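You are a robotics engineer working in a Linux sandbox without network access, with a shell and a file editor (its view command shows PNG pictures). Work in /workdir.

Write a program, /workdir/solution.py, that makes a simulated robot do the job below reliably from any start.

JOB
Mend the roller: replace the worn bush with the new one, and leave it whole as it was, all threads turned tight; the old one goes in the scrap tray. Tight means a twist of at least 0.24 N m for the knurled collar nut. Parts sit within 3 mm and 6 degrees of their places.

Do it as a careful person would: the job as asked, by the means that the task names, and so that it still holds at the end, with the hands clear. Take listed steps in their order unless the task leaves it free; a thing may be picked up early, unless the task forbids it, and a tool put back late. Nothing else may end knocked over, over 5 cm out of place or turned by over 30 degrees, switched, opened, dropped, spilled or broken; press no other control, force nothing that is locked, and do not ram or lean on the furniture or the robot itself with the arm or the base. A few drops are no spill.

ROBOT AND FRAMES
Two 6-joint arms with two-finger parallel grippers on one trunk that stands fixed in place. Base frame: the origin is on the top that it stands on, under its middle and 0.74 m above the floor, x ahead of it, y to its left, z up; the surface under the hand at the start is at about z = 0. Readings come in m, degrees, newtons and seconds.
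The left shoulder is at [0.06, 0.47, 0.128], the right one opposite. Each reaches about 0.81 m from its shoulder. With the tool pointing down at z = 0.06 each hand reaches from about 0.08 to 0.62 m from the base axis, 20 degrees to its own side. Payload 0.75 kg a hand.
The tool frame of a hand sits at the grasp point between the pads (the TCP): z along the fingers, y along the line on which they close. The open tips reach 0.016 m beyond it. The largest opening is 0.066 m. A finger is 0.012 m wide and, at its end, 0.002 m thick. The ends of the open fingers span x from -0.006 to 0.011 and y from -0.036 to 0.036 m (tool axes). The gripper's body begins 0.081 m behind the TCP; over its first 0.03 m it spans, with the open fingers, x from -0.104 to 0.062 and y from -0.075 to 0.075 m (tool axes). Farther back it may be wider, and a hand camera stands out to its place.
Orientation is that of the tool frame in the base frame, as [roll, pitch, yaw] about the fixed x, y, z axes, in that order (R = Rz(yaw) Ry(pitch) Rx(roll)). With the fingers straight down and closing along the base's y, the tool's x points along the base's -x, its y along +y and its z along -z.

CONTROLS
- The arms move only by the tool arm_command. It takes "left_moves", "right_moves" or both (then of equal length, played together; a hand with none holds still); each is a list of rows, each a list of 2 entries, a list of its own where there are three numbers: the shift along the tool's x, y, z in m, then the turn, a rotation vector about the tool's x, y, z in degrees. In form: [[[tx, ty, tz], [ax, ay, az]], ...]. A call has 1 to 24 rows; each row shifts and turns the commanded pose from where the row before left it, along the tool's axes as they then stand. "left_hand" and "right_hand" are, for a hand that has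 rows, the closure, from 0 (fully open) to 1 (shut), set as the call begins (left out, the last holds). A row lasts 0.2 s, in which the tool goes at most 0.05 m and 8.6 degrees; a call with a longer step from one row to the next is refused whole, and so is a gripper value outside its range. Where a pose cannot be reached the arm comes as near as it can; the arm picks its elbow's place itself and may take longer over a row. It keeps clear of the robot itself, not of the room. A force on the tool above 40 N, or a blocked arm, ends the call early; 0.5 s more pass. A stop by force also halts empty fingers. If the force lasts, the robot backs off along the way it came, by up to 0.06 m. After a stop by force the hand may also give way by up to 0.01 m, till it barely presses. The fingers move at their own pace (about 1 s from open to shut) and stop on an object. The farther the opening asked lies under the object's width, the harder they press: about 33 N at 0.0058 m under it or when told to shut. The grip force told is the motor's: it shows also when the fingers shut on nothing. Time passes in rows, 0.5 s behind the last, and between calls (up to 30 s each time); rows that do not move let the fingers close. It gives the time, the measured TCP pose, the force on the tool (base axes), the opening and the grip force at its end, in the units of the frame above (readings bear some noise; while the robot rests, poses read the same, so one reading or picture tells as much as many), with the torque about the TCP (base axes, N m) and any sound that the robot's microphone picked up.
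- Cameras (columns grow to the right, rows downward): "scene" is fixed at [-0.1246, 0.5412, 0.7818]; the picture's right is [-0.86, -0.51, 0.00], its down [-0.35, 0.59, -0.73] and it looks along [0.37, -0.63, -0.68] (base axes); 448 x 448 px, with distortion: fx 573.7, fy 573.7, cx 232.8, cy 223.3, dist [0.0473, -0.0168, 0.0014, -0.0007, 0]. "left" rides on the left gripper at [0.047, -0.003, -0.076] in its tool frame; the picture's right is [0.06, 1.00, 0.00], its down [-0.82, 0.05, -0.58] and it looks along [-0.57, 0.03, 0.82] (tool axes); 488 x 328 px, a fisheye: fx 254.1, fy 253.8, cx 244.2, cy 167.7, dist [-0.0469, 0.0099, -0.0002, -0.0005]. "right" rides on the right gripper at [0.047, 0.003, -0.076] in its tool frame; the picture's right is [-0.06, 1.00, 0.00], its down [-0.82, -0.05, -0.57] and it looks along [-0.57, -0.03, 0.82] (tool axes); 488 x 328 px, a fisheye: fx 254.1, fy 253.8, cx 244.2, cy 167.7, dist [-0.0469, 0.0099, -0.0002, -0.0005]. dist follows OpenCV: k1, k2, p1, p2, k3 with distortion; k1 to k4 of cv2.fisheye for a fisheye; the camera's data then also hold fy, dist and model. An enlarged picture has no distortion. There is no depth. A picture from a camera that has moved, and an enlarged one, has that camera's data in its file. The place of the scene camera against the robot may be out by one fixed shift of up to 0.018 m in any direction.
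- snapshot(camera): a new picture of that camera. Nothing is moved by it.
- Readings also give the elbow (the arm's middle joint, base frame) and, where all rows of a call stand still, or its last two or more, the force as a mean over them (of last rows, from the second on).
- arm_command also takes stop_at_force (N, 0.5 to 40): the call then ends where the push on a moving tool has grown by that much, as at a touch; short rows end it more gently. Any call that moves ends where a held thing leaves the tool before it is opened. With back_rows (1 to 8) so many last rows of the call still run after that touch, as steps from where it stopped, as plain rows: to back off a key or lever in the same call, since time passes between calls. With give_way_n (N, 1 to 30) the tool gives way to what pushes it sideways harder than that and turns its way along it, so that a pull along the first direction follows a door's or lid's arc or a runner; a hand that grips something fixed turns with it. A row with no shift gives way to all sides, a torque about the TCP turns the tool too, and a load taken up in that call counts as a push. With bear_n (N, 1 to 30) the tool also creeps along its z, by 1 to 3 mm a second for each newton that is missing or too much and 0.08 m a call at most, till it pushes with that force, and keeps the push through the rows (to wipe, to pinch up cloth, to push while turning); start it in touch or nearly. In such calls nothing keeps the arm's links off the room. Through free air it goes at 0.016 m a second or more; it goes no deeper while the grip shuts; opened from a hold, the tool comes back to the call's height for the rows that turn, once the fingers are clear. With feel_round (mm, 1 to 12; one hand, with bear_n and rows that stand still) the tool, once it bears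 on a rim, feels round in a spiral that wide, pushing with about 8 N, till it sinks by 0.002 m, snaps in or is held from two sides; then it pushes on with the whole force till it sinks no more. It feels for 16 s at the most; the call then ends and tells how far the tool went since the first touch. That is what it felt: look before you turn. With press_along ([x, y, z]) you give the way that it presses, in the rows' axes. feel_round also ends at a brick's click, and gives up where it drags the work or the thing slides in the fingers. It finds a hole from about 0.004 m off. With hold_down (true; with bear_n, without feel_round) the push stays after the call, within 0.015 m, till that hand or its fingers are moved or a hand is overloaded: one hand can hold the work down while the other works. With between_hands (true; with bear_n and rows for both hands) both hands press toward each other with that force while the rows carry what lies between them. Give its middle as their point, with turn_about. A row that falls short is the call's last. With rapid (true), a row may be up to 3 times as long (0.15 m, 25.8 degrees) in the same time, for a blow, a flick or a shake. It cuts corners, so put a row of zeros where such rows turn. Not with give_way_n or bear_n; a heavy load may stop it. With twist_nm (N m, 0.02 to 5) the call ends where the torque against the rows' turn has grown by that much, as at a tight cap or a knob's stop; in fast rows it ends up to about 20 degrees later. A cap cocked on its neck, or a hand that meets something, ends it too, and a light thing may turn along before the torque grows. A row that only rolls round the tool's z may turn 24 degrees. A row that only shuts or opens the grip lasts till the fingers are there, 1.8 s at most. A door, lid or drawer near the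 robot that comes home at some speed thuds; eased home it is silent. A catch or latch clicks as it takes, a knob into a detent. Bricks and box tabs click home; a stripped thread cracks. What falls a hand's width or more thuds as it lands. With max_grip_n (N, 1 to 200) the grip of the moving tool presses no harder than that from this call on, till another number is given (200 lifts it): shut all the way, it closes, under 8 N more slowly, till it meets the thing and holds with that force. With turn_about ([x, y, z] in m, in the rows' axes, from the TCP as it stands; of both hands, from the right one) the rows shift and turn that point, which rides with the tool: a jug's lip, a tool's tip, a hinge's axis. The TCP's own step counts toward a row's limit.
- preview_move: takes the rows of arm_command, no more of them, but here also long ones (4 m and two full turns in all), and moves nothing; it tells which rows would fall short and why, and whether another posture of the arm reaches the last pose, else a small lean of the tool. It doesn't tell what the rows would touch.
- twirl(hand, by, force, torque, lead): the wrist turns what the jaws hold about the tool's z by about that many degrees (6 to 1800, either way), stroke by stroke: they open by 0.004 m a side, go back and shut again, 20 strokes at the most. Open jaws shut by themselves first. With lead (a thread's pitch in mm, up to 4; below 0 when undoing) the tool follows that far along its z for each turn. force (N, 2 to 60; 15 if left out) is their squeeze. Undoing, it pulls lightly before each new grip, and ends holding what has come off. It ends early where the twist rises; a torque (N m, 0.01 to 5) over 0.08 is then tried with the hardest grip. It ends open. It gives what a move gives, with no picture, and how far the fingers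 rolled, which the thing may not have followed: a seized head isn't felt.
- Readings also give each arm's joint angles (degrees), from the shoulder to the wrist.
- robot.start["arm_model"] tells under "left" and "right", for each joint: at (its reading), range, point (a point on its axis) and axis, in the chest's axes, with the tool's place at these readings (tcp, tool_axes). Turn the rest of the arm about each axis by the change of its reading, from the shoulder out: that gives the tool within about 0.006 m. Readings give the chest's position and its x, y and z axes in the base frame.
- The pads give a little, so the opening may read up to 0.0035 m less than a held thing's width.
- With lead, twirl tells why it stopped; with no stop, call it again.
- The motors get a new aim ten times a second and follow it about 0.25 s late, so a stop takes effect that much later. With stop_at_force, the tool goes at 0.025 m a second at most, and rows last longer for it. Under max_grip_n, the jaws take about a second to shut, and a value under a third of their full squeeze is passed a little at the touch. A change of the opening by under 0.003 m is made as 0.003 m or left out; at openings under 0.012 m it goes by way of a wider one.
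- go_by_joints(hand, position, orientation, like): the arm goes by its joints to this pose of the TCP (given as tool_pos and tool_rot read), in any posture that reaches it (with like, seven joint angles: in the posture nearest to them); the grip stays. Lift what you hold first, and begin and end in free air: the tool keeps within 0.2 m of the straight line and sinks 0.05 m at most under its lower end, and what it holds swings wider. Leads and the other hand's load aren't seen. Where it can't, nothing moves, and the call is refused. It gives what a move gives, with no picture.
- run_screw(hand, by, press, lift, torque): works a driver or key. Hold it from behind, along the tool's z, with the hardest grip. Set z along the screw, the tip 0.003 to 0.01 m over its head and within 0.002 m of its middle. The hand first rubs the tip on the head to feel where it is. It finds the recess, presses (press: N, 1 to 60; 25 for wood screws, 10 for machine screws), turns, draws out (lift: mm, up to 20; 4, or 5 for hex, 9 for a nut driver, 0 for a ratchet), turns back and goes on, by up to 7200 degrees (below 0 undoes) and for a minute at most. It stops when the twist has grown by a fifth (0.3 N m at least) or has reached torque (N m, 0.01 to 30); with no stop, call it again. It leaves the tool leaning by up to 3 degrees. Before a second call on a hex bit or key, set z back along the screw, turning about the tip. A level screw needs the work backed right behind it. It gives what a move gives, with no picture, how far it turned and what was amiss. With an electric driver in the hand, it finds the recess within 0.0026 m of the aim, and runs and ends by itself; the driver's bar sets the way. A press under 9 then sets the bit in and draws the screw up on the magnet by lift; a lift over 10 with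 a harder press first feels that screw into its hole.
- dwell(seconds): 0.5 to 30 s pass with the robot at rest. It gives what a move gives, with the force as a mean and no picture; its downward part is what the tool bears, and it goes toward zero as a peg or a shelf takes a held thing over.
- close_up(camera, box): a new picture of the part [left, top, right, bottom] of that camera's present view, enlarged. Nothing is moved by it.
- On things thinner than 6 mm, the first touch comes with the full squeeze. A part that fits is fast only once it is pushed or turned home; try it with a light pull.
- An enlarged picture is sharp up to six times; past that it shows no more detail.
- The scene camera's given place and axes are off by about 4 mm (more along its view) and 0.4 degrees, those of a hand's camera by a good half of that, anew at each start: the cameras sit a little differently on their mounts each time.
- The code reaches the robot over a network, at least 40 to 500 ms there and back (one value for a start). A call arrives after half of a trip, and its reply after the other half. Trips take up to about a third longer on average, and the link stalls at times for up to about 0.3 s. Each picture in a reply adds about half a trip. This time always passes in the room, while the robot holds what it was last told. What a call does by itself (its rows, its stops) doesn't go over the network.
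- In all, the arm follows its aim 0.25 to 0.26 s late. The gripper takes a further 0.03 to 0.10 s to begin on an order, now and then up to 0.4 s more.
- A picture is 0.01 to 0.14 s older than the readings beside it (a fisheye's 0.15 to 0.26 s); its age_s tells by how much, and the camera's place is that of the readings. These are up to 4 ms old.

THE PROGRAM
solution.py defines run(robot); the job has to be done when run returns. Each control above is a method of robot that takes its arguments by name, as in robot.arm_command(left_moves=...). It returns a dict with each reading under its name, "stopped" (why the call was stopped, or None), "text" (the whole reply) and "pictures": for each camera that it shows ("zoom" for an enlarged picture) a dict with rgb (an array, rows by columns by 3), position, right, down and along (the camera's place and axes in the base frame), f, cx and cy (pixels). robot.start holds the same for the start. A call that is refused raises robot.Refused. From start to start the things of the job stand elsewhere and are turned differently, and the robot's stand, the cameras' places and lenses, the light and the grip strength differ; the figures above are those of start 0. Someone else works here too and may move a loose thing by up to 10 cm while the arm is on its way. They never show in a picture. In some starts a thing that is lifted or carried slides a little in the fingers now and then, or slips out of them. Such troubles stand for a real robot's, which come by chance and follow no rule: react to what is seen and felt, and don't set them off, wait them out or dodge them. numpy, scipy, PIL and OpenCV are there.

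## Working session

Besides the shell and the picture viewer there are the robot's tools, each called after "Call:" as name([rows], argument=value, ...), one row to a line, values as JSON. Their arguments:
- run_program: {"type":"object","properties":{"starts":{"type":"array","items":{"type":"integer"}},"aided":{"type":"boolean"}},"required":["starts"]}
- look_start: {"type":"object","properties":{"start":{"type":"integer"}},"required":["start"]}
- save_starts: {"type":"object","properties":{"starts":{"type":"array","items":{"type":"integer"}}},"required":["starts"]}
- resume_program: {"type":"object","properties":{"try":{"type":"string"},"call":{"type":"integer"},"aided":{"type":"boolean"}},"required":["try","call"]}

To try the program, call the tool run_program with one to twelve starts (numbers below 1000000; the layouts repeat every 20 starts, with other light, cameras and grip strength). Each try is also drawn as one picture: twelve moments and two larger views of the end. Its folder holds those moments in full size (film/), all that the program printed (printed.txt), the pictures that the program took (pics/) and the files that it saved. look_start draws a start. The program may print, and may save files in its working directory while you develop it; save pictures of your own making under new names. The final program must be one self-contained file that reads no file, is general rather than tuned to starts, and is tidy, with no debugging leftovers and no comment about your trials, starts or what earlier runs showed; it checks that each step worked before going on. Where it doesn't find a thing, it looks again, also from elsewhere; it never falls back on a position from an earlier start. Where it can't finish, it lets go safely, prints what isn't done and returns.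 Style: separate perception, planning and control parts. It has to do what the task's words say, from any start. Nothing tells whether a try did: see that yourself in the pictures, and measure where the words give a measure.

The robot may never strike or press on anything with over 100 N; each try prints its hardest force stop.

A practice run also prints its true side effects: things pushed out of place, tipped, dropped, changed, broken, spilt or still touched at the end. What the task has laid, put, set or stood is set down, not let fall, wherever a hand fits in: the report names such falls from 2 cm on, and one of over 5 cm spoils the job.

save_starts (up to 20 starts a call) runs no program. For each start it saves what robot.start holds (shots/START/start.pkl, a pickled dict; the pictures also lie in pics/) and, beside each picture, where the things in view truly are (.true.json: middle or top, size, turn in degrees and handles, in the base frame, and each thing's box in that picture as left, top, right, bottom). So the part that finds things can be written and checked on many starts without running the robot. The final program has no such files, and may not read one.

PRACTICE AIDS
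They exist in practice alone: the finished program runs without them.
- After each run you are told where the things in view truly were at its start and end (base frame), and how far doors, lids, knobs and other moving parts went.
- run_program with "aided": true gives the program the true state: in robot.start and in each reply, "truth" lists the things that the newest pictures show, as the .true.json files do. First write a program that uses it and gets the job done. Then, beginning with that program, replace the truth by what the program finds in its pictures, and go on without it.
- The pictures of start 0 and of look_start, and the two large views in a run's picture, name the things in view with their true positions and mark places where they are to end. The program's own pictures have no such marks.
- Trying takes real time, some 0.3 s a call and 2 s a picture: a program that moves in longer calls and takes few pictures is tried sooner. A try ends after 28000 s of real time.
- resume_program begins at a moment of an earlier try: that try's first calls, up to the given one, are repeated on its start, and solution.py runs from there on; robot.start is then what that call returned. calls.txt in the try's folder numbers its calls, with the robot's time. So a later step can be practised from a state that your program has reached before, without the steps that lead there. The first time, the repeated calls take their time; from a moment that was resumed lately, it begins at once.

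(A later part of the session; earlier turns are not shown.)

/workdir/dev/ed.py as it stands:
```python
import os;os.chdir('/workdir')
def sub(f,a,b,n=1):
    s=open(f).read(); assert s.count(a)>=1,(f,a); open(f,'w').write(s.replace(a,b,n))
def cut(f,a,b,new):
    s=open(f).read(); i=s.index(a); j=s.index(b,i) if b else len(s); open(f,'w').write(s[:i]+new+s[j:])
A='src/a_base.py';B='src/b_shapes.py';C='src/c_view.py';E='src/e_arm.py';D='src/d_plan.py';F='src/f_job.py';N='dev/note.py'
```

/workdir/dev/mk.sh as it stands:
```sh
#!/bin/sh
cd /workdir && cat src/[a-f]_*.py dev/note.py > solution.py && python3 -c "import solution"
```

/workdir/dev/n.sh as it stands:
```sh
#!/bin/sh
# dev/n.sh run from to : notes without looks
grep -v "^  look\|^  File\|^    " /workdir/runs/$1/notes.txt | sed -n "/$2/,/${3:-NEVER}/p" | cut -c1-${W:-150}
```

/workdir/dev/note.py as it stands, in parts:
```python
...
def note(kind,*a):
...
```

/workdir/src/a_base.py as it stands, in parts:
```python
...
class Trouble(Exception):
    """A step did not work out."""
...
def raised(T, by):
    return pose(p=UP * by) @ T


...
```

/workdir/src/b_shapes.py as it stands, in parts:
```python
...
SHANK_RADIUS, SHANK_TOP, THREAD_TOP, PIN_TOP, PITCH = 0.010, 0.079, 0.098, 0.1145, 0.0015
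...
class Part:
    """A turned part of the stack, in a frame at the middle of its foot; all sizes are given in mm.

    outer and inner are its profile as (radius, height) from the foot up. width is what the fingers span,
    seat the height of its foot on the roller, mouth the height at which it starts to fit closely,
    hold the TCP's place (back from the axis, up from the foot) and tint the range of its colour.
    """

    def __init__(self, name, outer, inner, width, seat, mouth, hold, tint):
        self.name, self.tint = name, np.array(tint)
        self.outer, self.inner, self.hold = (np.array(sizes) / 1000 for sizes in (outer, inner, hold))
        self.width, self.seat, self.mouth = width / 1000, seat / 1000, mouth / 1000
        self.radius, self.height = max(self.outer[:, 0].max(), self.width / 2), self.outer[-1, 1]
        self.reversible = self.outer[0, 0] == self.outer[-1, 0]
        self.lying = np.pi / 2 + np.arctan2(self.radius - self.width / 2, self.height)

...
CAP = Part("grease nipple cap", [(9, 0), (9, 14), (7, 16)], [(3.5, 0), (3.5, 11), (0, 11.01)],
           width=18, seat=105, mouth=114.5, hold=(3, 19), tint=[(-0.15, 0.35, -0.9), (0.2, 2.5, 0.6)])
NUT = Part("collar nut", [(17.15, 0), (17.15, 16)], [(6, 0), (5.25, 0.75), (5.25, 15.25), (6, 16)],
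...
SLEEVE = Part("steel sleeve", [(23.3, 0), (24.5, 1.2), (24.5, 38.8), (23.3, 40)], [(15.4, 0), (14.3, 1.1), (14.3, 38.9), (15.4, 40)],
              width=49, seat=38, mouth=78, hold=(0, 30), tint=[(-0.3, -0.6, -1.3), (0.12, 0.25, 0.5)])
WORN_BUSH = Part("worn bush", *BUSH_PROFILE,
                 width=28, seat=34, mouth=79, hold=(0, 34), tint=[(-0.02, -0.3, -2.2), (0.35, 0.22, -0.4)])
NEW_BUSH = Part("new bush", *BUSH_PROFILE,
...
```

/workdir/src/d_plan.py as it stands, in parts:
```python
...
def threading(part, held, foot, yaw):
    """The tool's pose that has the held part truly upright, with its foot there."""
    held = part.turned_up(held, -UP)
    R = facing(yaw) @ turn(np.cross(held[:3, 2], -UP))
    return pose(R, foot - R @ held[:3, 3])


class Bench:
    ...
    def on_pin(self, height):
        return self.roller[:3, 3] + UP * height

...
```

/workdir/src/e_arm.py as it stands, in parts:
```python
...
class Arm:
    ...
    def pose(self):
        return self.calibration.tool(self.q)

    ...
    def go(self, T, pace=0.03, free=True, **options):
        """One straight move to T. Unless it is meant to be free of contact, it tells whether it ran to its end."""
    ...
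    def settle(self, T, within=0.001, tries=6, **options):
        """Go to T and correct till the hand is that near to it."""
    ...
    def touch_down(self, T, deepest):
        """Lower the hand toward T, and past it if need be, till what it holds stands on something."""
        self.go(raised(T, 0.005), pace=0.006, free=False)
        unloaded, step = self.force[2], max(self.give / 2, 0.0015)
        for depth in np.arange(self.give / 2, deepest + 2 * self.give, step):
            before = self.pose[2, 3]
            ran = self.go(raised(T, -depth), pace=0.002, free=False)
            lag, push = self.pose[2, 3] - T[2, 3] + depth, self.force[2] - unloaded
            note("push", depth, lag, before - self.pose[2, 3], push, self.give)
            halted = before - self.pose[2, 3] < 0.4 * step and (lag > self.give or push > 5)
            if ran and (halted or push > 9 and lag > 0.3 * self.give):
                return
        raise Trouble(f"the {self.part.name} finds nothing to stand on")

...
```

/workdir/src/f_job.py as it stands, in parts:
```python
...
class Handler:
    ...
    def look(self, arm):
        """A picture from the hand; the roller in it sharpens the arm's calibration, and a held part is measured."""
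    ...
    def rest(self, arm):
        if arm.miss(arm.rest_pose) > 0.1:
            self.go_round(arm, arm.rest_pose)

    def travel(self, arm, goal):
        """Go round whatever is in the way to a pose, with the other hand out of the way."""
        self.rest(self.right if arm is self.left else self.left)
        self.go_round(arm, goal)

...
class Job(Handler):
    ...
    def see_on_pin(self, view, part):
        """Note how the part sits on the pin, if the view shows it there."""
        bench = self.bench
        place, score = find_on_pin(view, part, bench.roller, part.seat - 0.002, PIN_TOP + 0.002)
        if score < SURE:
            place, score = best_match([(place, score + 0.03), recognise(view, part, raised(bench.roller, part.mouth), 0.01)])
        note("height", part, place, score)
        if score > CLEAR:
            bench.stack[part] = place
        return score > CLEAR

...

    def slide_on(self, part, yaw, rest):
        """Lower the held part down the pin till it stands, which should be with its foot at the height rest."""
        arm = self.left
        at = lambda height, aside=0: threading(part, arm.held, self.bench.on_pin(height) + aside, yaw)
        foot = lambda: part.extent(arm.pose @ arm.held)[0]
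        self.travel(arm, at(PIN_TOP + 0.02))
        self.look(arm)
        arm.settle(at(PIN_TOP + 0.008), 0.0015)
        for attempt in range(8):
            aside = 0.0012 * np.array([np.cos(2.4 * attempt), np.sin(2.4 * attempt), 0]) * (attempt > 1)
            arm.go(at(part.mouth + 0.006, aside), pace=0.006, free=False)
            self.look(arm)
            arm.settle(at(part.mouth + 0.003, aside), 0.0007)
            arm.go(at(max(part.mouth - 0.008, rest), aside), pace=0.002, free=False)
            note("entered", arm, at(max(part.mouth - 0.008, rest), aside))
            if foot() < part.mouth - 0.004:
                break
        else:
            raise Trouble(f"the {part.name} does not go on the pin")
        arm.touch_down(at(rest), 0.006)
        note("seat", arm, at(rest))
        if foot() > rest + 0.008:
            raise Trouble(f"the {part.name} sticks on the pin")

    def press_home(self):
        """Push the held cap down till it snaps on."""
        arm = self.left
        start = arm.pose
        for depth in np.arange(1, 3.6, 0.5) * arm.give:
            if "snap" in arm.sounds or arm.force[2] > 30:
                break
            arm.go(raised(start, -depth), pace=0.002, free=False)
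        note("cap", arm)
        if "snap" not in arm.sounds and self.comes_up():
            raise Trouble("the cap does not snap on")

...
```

Call:
run_program(starts=[2,4,7,8,9,10], aided=true)

```text
start 2: the program ran to its end; ended at 1021 s after 545 calls; force stops 0; side effects: none; picture: runs/020_start2/film.png
truly, at the start (base frame, m): new bush middle [0.143, 0.058, 0.022], turned -60.0 degrees; steel sleeve middle [0.09, 0.15, 0.058], turned -90.0 degrees; thrust collar middle [0.09, 0.15, 0.084], turned -90.0 degrees; knurled collar nut middle [0.09, 0.15, 0.097], turned -90.0 degrees; grease nipple cap middle [0.09, 0.15, 0.113], turned -90.0 degrees; scrap tray top [0.11, -0.2, 0.004], turned -93.0 degrees; roller leaflet middle [0.351, 0.188, 0.133], turned -90.0 degrees
truly, at the end (base frame, m): steel sleeve middle [0.09, 0.15, 0.058], turned -83.0 degrees; thrust collar middle [0.09, 0.149, 0.084], turned -95.0 degrees; knurled collar nut middle [0.09, 0.15, 0.097], turned 119.0 degrees; grease nipple cap middle [0.09, 0.15, 0.113], turned -91.0 degrees; worn bush middle [0.107, -0.208, 0.026], turned -90.0 degrees; scrap tray top [0.11, -0.2, 0.004], turned -93.0 degrees; roller leaflet middle [0.351, 0.188, 0.133], turned -90.0 degrees; scrap tray middle [0.11, -0.2, 0.018], turned -93.0 degrees
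The roller is mended and the worn bush is in the scrap tray.
cpu 49 pics 86

start 4: the program ran to its end; ended at 811 s after 444 calls; force stops 0; side effects: none; picture: runs/020_start4/film.png
truly, at the start (base frame, m): new bush middle [0.207, 0.016, 0.022], turned -170.0 degrees; steel sleeve middle [0.19, 0.15, 0.058], turned -90.0 degrees; thrust collar middle [0.19, 0.15, 0.084], turned -90.0 degrees; knurled collar nut middle [0.19, 0.15, 0.097], turned -90.0 degrees; grease nipple cap middle [0.19, 0.15, 0.113], turned -90.0 degrees; scrap tray top [0.21, -0.2, 0.004], turned -93.0 degrees; roller leaflet middle [0.423, 0.083, 0.133], turned -100.0 degrees; scrap tray middle [0.21, -0.2, 0.018], turned -93.0 degrees
truly, at the end (base frame, m): steel sleeve middle [0.19, 0.149, 0.058], turned -89.0 degrees; thrust collar middle [0.19, 0.149, 0.084], turned -90.0 degrees; knurled collar nut middle [0.19, 0.15, 0.097], turned 132.0 degrees; grease nipple cap middle [0.19, 0.15, 0.113], turned -90.0 degrees; worn bush middle [0.21, -0.195, 0.026], turned -90.0 degrees; scrap tray top [0.21, -0.2, 0.004], turned -93.0 degrees; scrap tray middle [0.21, -0.2, 0.018], turned -93.0 degrees
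The roller is mended and the worn bush is in the scrap tray.
cpu 45 pics 83

start 7: the program ran to its end; ended at 993 s after 521 calls; force stops 0; side effects: none; picture: runs/020_start7/film.png
truly, at the start (base frame, m): new bush middle [0.073, -0.077, 0.022], turned -123.0 degrees; steel sleeve middle [0.24, 0.05, 0.058], turned -90.0 degrees; thrust collar middle [0.24, 0.05, 0.084], turned -90.0 degrees; knurled collar nut middle [0.24, 0.05, 0.097], turned -90.0 degrees; grease nipple cap middle [0.24, 0.05, 0.113], turned -90.0 degrees; scrap tray top [0.303, -0.175, 0.004], turned -71.0 degrees; scrap tray middle [0.303, -0.175, 0.018], turned -71.0 degrees; roller leaflet middle [0.47, 0.176, 0.133], turned -94.0 degrees
truly, at the end (base frame, m): steel sleeve middle [0.24, 0.049, 0.058], turned -88.0 degrees; thrust collar middle [0.24, 0.05, 0.084], turned -90.0 degrees; knurled collar nut middle [0.24, 0.05, 0.097], turned -104.0 degrees; grease nipple cap middle [0.24, 0.05, 0.113], turned -90.0 degrees; worn bush middle [0.301, -0.173, 0.026], turned -106.0 degrees; scrap tray top [0.303, -0.175, 0.004], turned -71.0 degrees; roller leaflet middle [0.47, 0.176, 0.133], turned -94.0 degrees; scrap tray middle [0.303, -0.175, 0.018], turned -71.0 degrees
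The roller is mended and the worn bush is in the scrap tray.
cpu 47 pics 83

start 8: the program ran to its end; ended at 1035 s after 508 calls; force stops 0; side effects: none; picture: runs/020_start8/film.png
truly, at the start (base frame, m): new bush middle [0.285, 0.043, 0.022], turned -103.0 degrees; steel sleeve middle [0.29, 0.15, 0.058], turned -90.0 degrees; thrust collar middle [0.29, 0.15, 0.084], turned -90.0 degrees; knurled collar nut middle [0.29, 0.15, 0.097], turned -90.0 degrees; grease nipple cap middle [0.29, 0.15, 0.113], turned -90.0 degrees; scrap tray top [0.31, -0.2, 0.004], turned -93.0 degrees; roller leaflet middle [0.525, 0.242, 0.133], turned -92.0 degrees; scrap tray middle [0.31, -0.2, 0.018], turned -93.0 degrees
truly, at the end (base frame, m): steel sleeve middle [0.29, 0.15, 0.058], turned -89.0 degrees; thrust collar middle [0.29, 0.149, 0.084], turned -91.0 degrees; knurled collar nut middle [0.29, 0.15, 0.097], turned 103.0 degrees; grease nipple cap middle [0.29, 0.15, 0.113], turned -91.0 degrees; worn bush middle [0.31, -0.197, 0.026], turned -89.0 degrees; scrap tray top [0.31, -0.2, 0.004], turned -93.0 degrees; scrap tray middle [0.31, -0.2, 0.018], turned -93.0 degrees; roller leaflet middle [0.525, 0.242, 0.133], turned -92.0 degrees
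Trouble: the thrust collar sticks on the pin.
The roller is mended and the worn bush is in the scrap tray.
cpu 47 pics 86

start 9: the program ran to its end; ended at 952 s after 511 calls; force stops 0; side effects: none; picture: runs/020_start9/film.png
truly, at the start (base frame, m): new bush middle [0.22, 0.006, 0.022], turned 33.0 degrees; steel sleeve middle [0.19, 0.15, 0.058], turned -90.0 degrees; thrust collar middle [0.19, 0.15, 0.084], turned -90.0 degrees; knurled collar nut middle [0.19, 0.15, 0.097], turned -90.0 degrees; grease nipple cap middle [0.19, 0.15, 0.113], turned -90.0 degrees; scrap tray top [0.21, -0.2, 0.004], turned -93.0 degrees; roller leaflet middle [0.421, 0.244, 0.133], turned -86.0 degrees; scrap tray middle [0.21, -0.2, 0.018], turned -93.0 degrees
truly, at the end (base frame, m): steel sleeve middle [0.19, 0.149, 0.058], turned -83.0 degrees; thrust collar middle [0.19, 0.149, 0.084], turned -95.0 degrees; knurled collar nut middle [0.19, 0.15, 0.097], turned 134.0 degrees; grease nipple cap middle [0.19, 0.15, 0.113], turned -90.0 degrees; worn bush middle [0.214, -0.196, 0.026], turned -91.0 degrees; scrap tray top [0.21, -0.2, 0.004], turned -93.0 degrees; roller leaflet middle [0.421, 0.244, 0.133], turned -86.0 degrees; scrap tray middle [0.21, -0.2, 0.018], turned -93.0 degrees
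The roller is mended and the worn bush is in the scrap tray.
cpu 48 pics 86

start 10: the program ran to its end; ended at 995 s after 502 calls; force stops 0; side effects: none; picture: runs/020_start10/film.png
truly, at the start (base frame, m): new bush middle [0.278, -0.052, 0.022], turned -94.0 degrees; steel sleeve middle [0.24, 0.1, 0.058], turned -90.0 degrees; thrust collar middle [0.24, 0.1, 0.084], turned -90.0 degrees; knurled collar nut middle [0.24, 0.1, 0.097], turned -90.0 degrees; grease nipple cap middle [0.24, 0.1, 0.113], turned -90.0 degrees; scrap tray top [0.26, -0.25, 0.004], turned -93.0 degrees; roller leaflet middle [0.478, 0.095, 0.133], turned -90.0 degrees; scrap tray middle [0.26, -0.25, 0.018], turned -93.0 degrees
truly, at the end (base frame, m): steel sleeve middle [0.241, 0.099, 0.058], turned -85.0 degrees; thrust collar middle [0.241, 0.1, 0.084], turned -90.0 degrees; knurled collar nut middle [0.24, 0.1, 0.097], turned 127.0 degrees; grease nipple cap middle [0.24, 0.1, 0.113], turned -90.0 degrees; worn bush middle [0.257, -0.245, 0.026], turned -93.0 degrees; scrap tray top [0.26, -0.25, 0.004], turned -93.0 degrees; scrap tray middle [0.26, -0.25, 0.018], turned -93.0 degrees
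The roller is mended and the worn bush is in the scrap tray.
cpu 48 pics 87
```

```bash
cd /workdir && cat > dev/sum.py <<'EOF'
import sys,re,glob,os
for d in sorted(glob.glob('/workdir/runs/%s_start*'%sys.argv[1]),key=lambda d:int(d.split('start')[-1])):
    if not os.path.exists(d+'/notes.txt'): continue
    L=open(d+'/notes.txt').read().split('\n')
    tw=[float(l.split()[2]) for l in L if l.startswith('  twist')]
    F=[float(l.split()[8]) for l in L if l.startswith('  push')]
    sc=[float(l.split()[-1]) for l in L if l.startswith(('  spot','  height'))]
    se=[(l.split()[1],l.split()[-1]) for l in L if l.startswith('  search')]
    ent=sum(l.startswith('  entered') for l in L)
    bare=[l.split()[-1] for l in L if l.startswith('  bare') and float(l.split()[-1])>0.03]
    lf=[l for l in L if l.startswith('leaflet')];tr=[l for l in L if l.startswith('truth')]
    cap=[l.split(']')[1].strip() for l in L if l.startswith('  cap')]
    print(os.path.basename(d),'tw',tw[-4:],'Fmax',max(F or [0]),'minscore',sorted(sc)[:2],'entered',ent,cap,'bare',bare,'search',se[:8])
    if len(sys.argv)>2: print('    ',lf[0][8:],re.findall(r"'roller leaflet', (.*?)\)",tr[0])[:1])
    for l in L:
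        if l.startswith('  !') and not re.search("heard: (pop|snap)'\]|torque grew",l): print('     ',l[:130])
EOF
python3 dev/sum.py 020 l; dev/n.sh 020_start8 "^put_on thrust" "^pick_up" | head -24
```

```text
020_start2 tw [0.35, 0.34, 0.43, 0.48] Fmax 15.4 minscore [0.6, 0.6] entered 8 ['snap'] bare [] search []
     (array([270., 200.,   0.]), 0) 1.15 ['[0.351, 0.188], -90.0']
020_start4 tw [0.3, 0.34, 0.42, 0.47] Fmax 18.4 minscore [0.6, 0.61] entered 5 ['snap'] bare [] search []
     (array([330., 100.,   0.]), -9) 1.06 ['[0.423, 0.083], -100.0']
020_start7 tw [0.33, 0.34, 0.41, 0.46] Fmax 15.4 minscore [0.56, 0.57] entered 6 ['snap'] bare [] search []
     (array([375., 185.,   0.]), -3) 1.04 ['[0.47, 0.176], -94.0']
020_start8 tw [0.3, 0.37, 0.41, 0.48] Fmax 15.3 minscore [0.51, 0.54] entered 6 ['snap'] bare ['0.63', '0.12'] search []
     (array([430., 235.,   0.]), 0) 1.06 ['[0.525, 0.242], -92.0']
020_start9 tw [0.3, 0.31, 0.42, 0.49] Fmax 18.3 minscore [0.58, 0.59] entered 8 ['snap'] bare [] search []
     (array([335., 245.,   0.]), 3) 1.07 ['[0.421, 0.244], -86.0']
020_start10 tw [0.27, 0.39, 0.41, 0.55] Fmax 17.6 minscore [0.57, 0.59] entered 5 ['snap'] bare [] search []
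     (array([380., 100.,   0.]), 0) 1.13 ['[0.478, 0.095], -90.0']
put_on thrust collar call 321
  held thrust collar [ 2.4  0.2 17.9] [-0.4 -0.2] 0.76 0.0412
  held thrust collar [ 2.4  0.2 17.9] [-0.5 -0.2] 0.77 0.0412
  entered [-0.9 -1.8 -0.9] [-0.1  0.2 -0.4] [ 0.5 -0.6 -0.2]
  push depth 3.1 lag 15.3 moved 3.7 F 1.9 give 6.3
  push depth 6.3 lag 17.6 moved 0.9 F 2.7 give 6.3
  seat [ 1.1 -1.6 11.3] [-1.6 -1.1  0. ] [-5.9  8.2 20.1]
TROUBLE the thrust collar sticks on the pin
recover  call 338
put_on thrust collar call 341
  held thrust collar [ 3.6  0.1 12.1] [-2.1 -0.3] 0.77 0.0412
  held thrust collar [ 3.7  0.1 12. ] [-2.5 -0.5] 0.76 0.0412
  entered [ 0.9  0.2 -0.7] [ 0.1 -0.1 -0. ] [ 1.1 -2.2 -0.7]
  push depth 3.1 lag 5.9 moved 1.2 F 12.3 give 6.3
  seat [ 1.  -0.6  2.7] [-0.2 -0.3 -0.4] [-1.8  2.8 10.9]
  height thrust collar [293.  152.2  79. ] 0.67
pick_up left collar nut call 357/workdir/dev/sum.py:16: SyntaxWarning: invalid escape sequence '\]'
  if l.startswith('  !') and not re.search("heard: (pop|snap)'\]|torque grew",l): print('     ',l[:130])
```

```bash
cd /workdir && sed -i 's/re.search("heard/re.search(r"heard/' dev/sum.py && python3 - <<'EOF'
exec(open('/workdir/dev/ed.py').read())
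sub(B,'''seat the height of its foot on the roller, mouth the height at which it starts to fit closely,''','''seat the height of its foot on the roller, mouths the heights at which it meets a closer fit on its way there,''')
sub(B,'width, seat, mouth, hold, tint):','width, seat, mouths, hold, tint):')
sub(B,'''        self.outer, self.inner, self.hold = (np.array(sizes) / 1000 for sizes in (outer, inner, hold))
        self.width, self.seat, self.mouth = width / 1000, seat / 1000, mouth / 1000
''','''        self.outer, self.inner, self.mouths, self.hold = (np.array(sizes) / 1000 for sizes in (outer, inner, mouths, hold))
        self.width, self.seat = width / 1000, seat / 1000
''')
sub(B,'seat=105, mouth=114.5','seat=105, mouths=[114.5]')
sub(B,'mouth=114.5','mouths=[114.5, 98]',2)
sub(B,'mouth=78','mouths=[78]');sub(B,'mouth=79','mouths=[79]',2)
sub(F,'raised(bench.roller, part.mouth)','raised(bench.roller, part.mouths[-1])')
cut(F,'    def slide_on(','    def press_home','''    def enter(self, at, mouth, depth):
        """Line the held part up over a close fit and lower it that far in; at(height) is the hand's pose for it."""
        arm = self.left
        for attempt in range(8):
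            aside = pose(p=0.0012 * np.array([np.cos(2.4 * attempt), np.sin(2.4 * attempt), 0]) * (attempt > 1))
            arm.go(aside @ at(mouth + 0.006), pace=0.006, free=False)
            self.look(arm)
            arm.settle(aside @ at(mouth + 0.003), 0.0007)
            arm.go(aside @ at(mouth - depth), pace=0.002, free=False)
            note("entered", arm, aside @ at(mouth - depth))
            if arm.pose[2, 3] < at(mouth - depth)[2, 3] + 0.0035:
                return
        raise Trouble(f"the {arm.part.name} does not go on the pin")

    def slide_on(self, part, yaw, rest):
        """Lower the held part down the pin till it stands, which should be with its foot at the height rest."""
        arm = self.left
        at = lambda height: threading(part, arm.held, self.bench.on_pin(height), yaw)
        self.travel(arm, at(PIN_TOP + 0.02))
        self.look(arm)
        arm.settle(at(PIN_TOP + 0.008), 0.0015)
        for mouth in part.mouths:
            self.enter(at, mouth, min(0.007, mouth - rest))
        arm.touch_down(at(rest), 0.006)
        note("seat", arm, at(rest))
        if arm.pose[2, 3] > at(rest)[2, 3] + 0.008:
            raise Trouble(f"the {part.name} sticks on the pin")

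''')
sub(E,'''        self.go(raised(T, 0.005), pace=0.006, free=False)
''','''        if self.pose[2, 3] > T[2, 3] + 0.006:
            self.go(raised(T, 0.005), pace=0.005, free=False)
''')
EOF
dev/mk.sh; grep -B2 -A3 "other 0.63" runs/020_start8/notes.txt | cut -c1-150;  grep -B1 "other 0.12" runs/020_start8/notes.txt | cut -c1-150
```

```text
  held thrust collar [ 2.7  0.2 18.6] [-0.1 -0.2] 0.86 0.0412
  look 28 left t 324.1 fix [-0.   0.  -0.2] 0.81 69 at [-222.5   17.9  130.7] 0
  bare [ 70. 260.   0.] seen 1.00 other 0.63
set_down left left [193.  212.2   0. ]  call 158
  held thrust collar [ 2.8  0.2 18.5] [-0.3 -0.2] 0.85 0.0412
  look 29 left t 327.8 fix [0.2 0.5 0.2] 0.88 107 at [-231.3  108.8  129.5] 0
  look 41 left t 433.1 fix [-0.6 -0.1 -0.2] 0.89 98 at [-93.6 -33.1 132.1] 0
  bare [200.  30.   0.] seen 1.00 other 0.12
```

Call:
run_program(starts=[0,11,12,13,14,15,16,17,18,19], aided=true)

```text
start 0: the program ran to its end; ended at 1073 s after 599 calls; force stops 0; side effects: none; picture: runs/021_start0/film.png
truly, at the start (base frame, m): new bush middle [0.161, 0.047, 0.022], turned -64.0 degrees; steel sleeve middle [0.29, 0.15, 0.058], turned -90.0 degrees; thrust collar middle [0.29, 0.15, 0.084], turned -90.0 degrees; knurled collar nut middle [0.29, 0.15, 0.097], turned -90.0 degrees; grease nipple cap middle [0.29, 0.15, 0.113], turned -90.0 degrees; scrap tray top [0.31, -0.2, 0.004], turned -93.0 degrees; scrap tray middle [0.31, -0.2, 0.018], turned -93.0 degrees; roller leaflet middle [0.515, 0.05, 0.133], turned -90.0 degrees
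truly, at the end (base frame, m): steel sleeve middle [0.29, 0.149, 0.058], turned -90.0 degrees; thrust collar middle [0.291, 0.15, 0.084], turned -90.0 degrees; knurled collar nut middle [0.29, 0.15, 0.097], turned 119.0 degrees; grease nipple cap middle [0.29, 0.15, 0.113], turned -90.0 degrees; worn bush middle [0.309, -0.199, 0.026], turned -135.0 degrees; scrap tray top [0.31, -0.2, 0.004], turned -93.0 degrees; scrap tray middle [0.31, -0.2, 0.018], turned -93.0 degrees
Trouble: the thrust collar slipped from the left hand.
SLIP thrust collar near [308.  148.6 115.6] truth [([0.29, 0.15, 0.084], 0)]
The roller is mended and the worn bush is in the scrap tray.
cpu 47 pics 96

start 11: the program ran to its end; ended at 2 s after 1 calls; force stops 0; side effects: none; picture: runs/021_start11/film.png
truly, at the start (base frame, m): new bush middle [0.194, -0.011, 0.022], turned -125.0 degrees; steel sleeve middle [0.29, 0.15, 0.058], turned -90.0 degrees; thrust collar middle [0.29, 0.15, 0.084], turned -90.0 degrees; knurled collar nut middle [0.29, 0.15, 0.097], turned -90.0 degrees; grease nipple cap middle [0.29, 0.15, 0.113], turned -90.0 degrees; scrap tray top [0.31, -0.2, 0.004], turned -93.0 degrees; scrap tray middle [0.31, -0.2, 0.018], turned -93.0 degrees; roller leaflet middle [0.56, 0.204, 0.133], turned -90.0 degrees
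truly, at the end (base frame, m): new bush middle [0.194, -0.011, 0.022], turned -125.0 degrees; steel sleeve middle [0.29, 0.15, 0.058], turned -90.0 degrees; thrust collar middle [0.29, 0.15, 0.084], turned -90.0 degrees; knurled collar nut middle [0.29, 0.15, 0.097], turned -90.0 degrees; grease nipple cap middle [0.29, 0.15, 0.113], turned -90.0 degrees; scrap tray top [0.31, -0.2, 0.004], turned -93.0 degrees; scrap tray middle [0.31, -0.2, 0.018], turned -93.0 degrees; roller leaflet middle [0.56, 0.204, 0.133], turned -90.0 degrees
Stopped: a pose is out of the right arm's range.
FAILED AttributeError("'NoneType' object has no attribute 'way'")
cpu 0 pics 0

start 12: the program ran to its end; ended at 873 s after 483 calls; force stops 0; side effects: none; picture: runs/021_start12/film.png
truly, at the start (base frame, m): new bush middle [0.337, 0.008, 0.022], turned -159.0 degrees; steel sleeve middle [0.24, 0.1, 0.058], turned -90.0 degrees; thrust collar middle [0.24, 0.1, 0.084], turned -90.0 degrees; knurled collar nut middle [0.24, 0.1, 0.097], turned -90.0 degrees; grease nipple cap middle [0.24, 0.1, 0.113], turned -90.0 degrees; scrap tray top [0.286, -0.137, 0.004], turned 15.0 degrees; roller leaflet middle [0.522, 0.224, 0.133], turned -90.0 degrees; scrap tray middle [0.286, -0.137, 0.018], turned 15.0 degrees
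truly, at the end (base frame, m): steel sleeve middle [0.24, 0.1, 0.058], turned -107.0 degrees; thrust collar middle [0.24, 0.1, 0.084], turned -93.0 degrees; knurled collar nut middle [0.24, 0.1, 0.097], turned 122.0 degrees; grease nipple cap middle [0.24, 0.1, 0.113], turned -111.0 degrees; worn bush middle [0.287, -0.137, 0.026], turned -44.0 degrees; scrap tray top [0.286, -0.137, 0.004], turned 15.0 degrees; roller leaflet middle [0.522, 0.224, 0.133], turned -90.0 degrees; scrap tray middle [0.286, -0.137, 0.018], turned 15.0 degrees
The roller is mended and the worn bush is in the scrap tray.
cpu 39 pics 86

start 13: the program ran to its end; ended at 1114 s after 571 calls; force stops 0; side effects: none; picture: runs/021_start13/film.png
truly, at the start (base frame, m): new bush middle [0.315, -0.039, 0.022], turned -32.0 degrees; steel sleeve middle [0.24, 0.1, 0.058], turned -90.0 degrees; thrust collar middle [0.24, 0.1, 0.084], turned -90.0 degrees; knurled collar nut middle [0.24, 0.1, 0.097], turned -90.0 degrees; grease nipple cap middle [0.24, 0.1, 0.113], turned -90.0 degrees; scrap tray top [0.258, -0.17, 0.004], turned 120.0 degrees; roller leaflet middle [0.498, 0.017, 0.133], turned -90.0 degrees; scrap tray middle [0.258, -0.17, 0.018], turned 120.0 degrees
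truly, at the end (base frame, m): steel sleeve middle [0.24, 0.099, 0.058], turned -89.0 degrees; thrust collar middle [0.24, 0.099, 0.084], turned -95.0 degrees; knurled collar nut middle [0.24, 0.1, 0.097], turned 135.0 degrees; grease nipple cap middle [0.24, 0.1, 0.113], turned -88.0 degrees; worn bush middle [0.258, -0.169, 0.021], turned -100.0 degrees; scrap tray top [0.258, -0.171, 0.004], turned 120.0 degrees; scrap tray middle [0.258, -0.171, 0.018], turned 120.0 degrees
Trouble: the worn bush slipped from the right hand.
SLIP worn bush near [237.8 -96.3 114. ] truth [([0.201, -0.046, 0.017], 98)]
The roller is mended and the worn bush is in the scrap tray.
cpu 57 pics 94

start 14: the program ran to its end; ended at 933 s after 535 calls; force stops 0; side effects: none; picture: runs/021_start14/film.png
truly, at the start (base frame, m): new bush middle [0.195, -0.072, 0.022], turned -51.0 degrees; steel sleeve middle [0.14, 0.1, 0.058], turned -90.0 degrees; thrust collar middle [0.14, 0.1, 0.084], turned -90.0 degrees; knurled collar nut middle [0.14, 0.1, 0.097], turned -90.0 degrees; grease nipple cap middle [0.14, 0.1, 0.113], turned -90.0 degrees; scrap tray top [0.16, -0.25, 0.004], turned -93.0 degrees; roller leaflet middle [0.366, 0.005, 0.133], turned -94.0 degrees; scrap tray middle [0.16, -0.25, 0.018], turned -93.0 degrees
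truly, at the end (base frame, m): steel sleeve middle [0.14, 0.099, 0.058], turned -89.0 degrees; thrust collar middle [0.14, 0.099, 0.084], turned -86.0 degrees; knurled collar nut middle [0.14, 0.1, 0.097], turned 86.0 degrees; grease nipple cap middle [0.14, 0.1, 0.113], turned -90.0 degrees; worn bush middle [0.155, -0.24, 0.026], turned -88.0 degrees; scrap tray top [0.16, -0.25, 0.004], turned -93.0 degrees; scrap tray middle [0.16, -0.25, 0.018], turned -93.0 degrees
The roller is mended and the worn bush is in the scrap tray.
cpu 43 pics 90

start 15: the program ran to its end; ended at 1070 s after 530 calls; force stops 0; side effects: none; picture: runs/021_start15/film.png
truly, at the start (base frame, m): new bush middle [0.357, -0.066, 0.022], turned 174.0 degrees; steel sleeve middle [0.29, 0.1, 0.058], turned -90.0 degrees; thrust collar middle [0.29, 0.1, 0.084], turned -90.0 degrees; knurled collar nut middle [0.29, 0.1, 0.097], turned -90.0 degrees; grease nipple cap middle [0.29, 0.1, 0.113], turned -90.0 degrees; scrap tray top [0.31, -0.25, 0.004], turned -93.0 degrees; roller leaflet middle [0.544, 0.098, 0.133], turned -98.0 degrees; scrap tray middle [0.31, -0.25, 0.018], turned -93.0 degrees
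truly, at the end (base frame, m): steel sleeve middle [0.291, 0.099, 0.058], turned -90.0 degrees; thrust collar middle [0.29, 0.1, 0.084], turned -90.0 degrees; knurled collar nut middle [0.29, 0.1, 0.097], turned 101.0 degrees; grease nipple cap middle [0.29, 0.1, 0.113], turned -90.0 degrees; worn bush middle [0.307, -0.242, 0.026], turned -91.0 degrees; scrap tray top [0.31, -0.25, 0.004], turned -93.0 degrees; scrap tray middle [0.31, -0.25, 0.018], turned -93.0 degrees
The roller is mended and the worn bush is in the scrap tray.
cpu 46 pics 92

start 16: the program ran to its end; ended at 693 s after 385 calls; force stops 0; side effects: none; picture: runs/021_start16/film.png
truly, at the start (base frame, m): new bush middle [0.068, -0.096, 0.022], turned -116.0 degrees; steel sleeve middle [0.09, 0.1, 0.058], turned -90.0 degrees; thrust collar middle [0.09, 0.1, 0.084], turned -90.0 degrees; knurled collar nut middle [0.09, 0.1, 0.097], turned -90.0 degrees; grease nipple cap middle [0.09, 0.1, 0.113], turned -90.0 degrees; scrap tray top [0.11, -0.25, 0.004], turned -93.0 degrees; roller leaflet middle [0.319, 0.134, 0.133], turned -84.0 degrees; scrap tray middle [0.11, -0.25, 0.018], turned -93.0 degrees
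truly, at the end (base frame, m): new bush middle [0.09, 0.1, 0.056], turned -74.0 degrees; steel sleeve middle [-0.137, 0.102, 0.02], turned -44.0 degrees; thrust collar middle [-0.147, 0.193, 0.005], turned -94.0 degrees; knurled collar nut middle [-0.068, 0.244, 0.008], turned 134.0 degrees; grease nipple cap middle [-0.07, 0.154, 0.008], turned -90.0 degrees; worn bush middle [0.104, -0.243, 0.026], turned -88.0 degrees; scrap tray top [0.11, -0.25, 0.004], turned -93.0 degrees; roller leaflet middle [0.319, 0.134, 0.133], turned -84.0 degrees; scrap tray middle [0.11, -0.25, 0.018], turned -93.0 degrees
Trouble: the left arm did not follow.
Trouble: the left arm did not follow.
Trouble: the left arm did not follow.
Trouble: the left arm did not follow.
Trouble: the left arm did not follow.
Trouble: the left arm did not follow.
Trouble: the left arm did not follow.
Trouble: the left arm did not follow.
Trouble: the left arm did not follow.
Trouble: the left arm did not follow.
Trouble: the left arm did not follow.
Trouble: the left arm did not follow.
Trouble: the left arm did not follow.
Stopped: the left arm did not follow.
Not done: fitting the steel sleeve, fitting the thrust collar, fitting the collar nut, fitting the grease nipple cap.
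cpu 46 pics 64

start 17: the program ran to its end; ended at 988 s after 552 calls; force stops 0; side effects: none; picture: runs/021_start17/film.png
truly, at the start (base frame, m): new bush middle [0.214, -0.021, 0.022], turned -89.0 degrees; steel sleeve middle [0.29, 0.1, 0.058], turned -90.0 degrees; thrust collar middle [0.29, 0.1, 0.084], turned -90.0 degrees; knurled collar nut middle [0.29, 0.1, 0.097], turned -90.0 degrees; grease nipple cap middle [0.29, 0.1, 0.113], turned -90.0 degrees; scrap tray top [0.332, -0.136, 0.004], turned 87.0 degrees; scrap tray middle [0.332, -0.136, 0.018], turned 87.0 degrees; roller leaflet middle [0.558, 0.173, 0.133], turned -92.0 degrees
truly, at the end (base frame, m): steel sleeve middle [0.29, 0.1, 0.058], turned -90.0 degrees; thrust collar middle [0.29, 0.099, 0.084], turned -90.0 degrees; knurled collar nut middle [0.29, 0.1, 0.097], turned 105.0 degrees; grease nipple cap middle [0.29, 0.1, 0.113], turned -90.0 degrees; worn bush middle [0.335, -0.135, 0.026], turned -91.0 degrees; scrap tray top [0.332, -0.136, 0.004], turned 87.0 degrees; scrap tray middle [0.332, -0.136, 0.018], turned 87.0 degrees
Trouble: the new bush slipped from the left hand.
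SLIP new bush near [215.3 -30.7  60.6] truth [([0.214, -0.036, 0.022], 0)]
The roller is mended and the worn bush is in the scrap tray.
cpu 44 pics 89

start 18: the program ran to its end; ended at 1056 s after 544 calls; force stops 0; side effects: none; picture: runs/021_start18/film.png
truly, at the start (base frame, m): new bush middle [0.149, -0.069, 0.022], turned 134.0 degrees; steel sleeve middle [0.29, 0.05, 0.058], turned -90.0 degrees; thrust collar middle [0.29, 0.05, 0.084], turned -90.0 degrees; knurled collar nut middle [0.29, 0.05, 0.097], turned -90.0 degrees; grease nipple cap middle [0.29, 0.05, 0.113], turned -90.0 degrees; scrap tray top [0.31, -0.3, 0.004], turned -93.0 degrees; scrap tray middle [0.31, -0.3, 0.018], turned -93.0 degrees; roller leaflet middle [0.523, 0.15, 0.133], turned -77.0 degrees
truly, at the end (base frame, m): steel sleeve middle [0.29, 0.049, 0.058], turned -90.0 degrees; thrust collar middle [0.29, 0.049, 0.084], turned -90.0 degrees; knurled collar nut middle [0.29, 0.05, 0.097], turned 115.0 degrees; grease nipple cap middle [0.29, 0.05, 0.113], turned -90.0 degrees; worn bush middle [0.308, -0.299, 0.026], turned -92.0 degrees; scrap tray top [0.31, -0.3, 0.004], turned -93.0 degrees; scrap tray middle [0.31, -0.3, 0.018], turned -93.0 degrees
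The roller is mended and the worn bush is in the scrap tray.
cpu 40 pics 87

start 19: the program ran to its end; ended at 974 s after 489 calls; force stops 0; side effects: none; picture: runs/021_start19/film.png
truly, at the start (base frame, m): new bush middle [0.153, 0.033, 0.022], turned -174.0 degrees; steel sleeve middle [0.19, 0.15, 0.058], turned -90.0 degrees; thrust collar middle [0.19, 0.15, 0.084], turned -90.0 degrees; knurled collar nut middle [0.19, 0.15, 0.097], turned -90.0 degrees; grease nipple cap middle [0.19, 0.15, 0.113], turned -90.0 degrees; scrap tray top [0.21, -0.2, 0.004], turned -93.0 degrees; roller leaflet middle [0.429, 0.09, 0.133], turned -98.0 degrees; scrap tray middle [0.21, -0.2, 0.018], turned -93.0 degrees
truly, at the end (base frame, m): steel sleeve middle [0.19, 0.15, 0.058], turned -89.0 degrees; thrust collar middle [0.191, 0.15, 0.084], turned -89.0 degrees; knurled collar nut middle [0.19, 0.15, 0.097], turned -104.0 degrees; grease nipple cap middle [0.19, 0.15, 0.113], turned -90.0 degrees; worn bush middle [0.211, -0.189, 0.026], turned -89.0 degrees; scrap tray top [0.21, -0.2, 0.004], turned -93.0 degrees; scrap tray middle [0.21, -0.2, 0.018], turned -93.0 degrees
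The roller is mended and the worn bush is in the scrap tray.
cpu 39 pics 84
```

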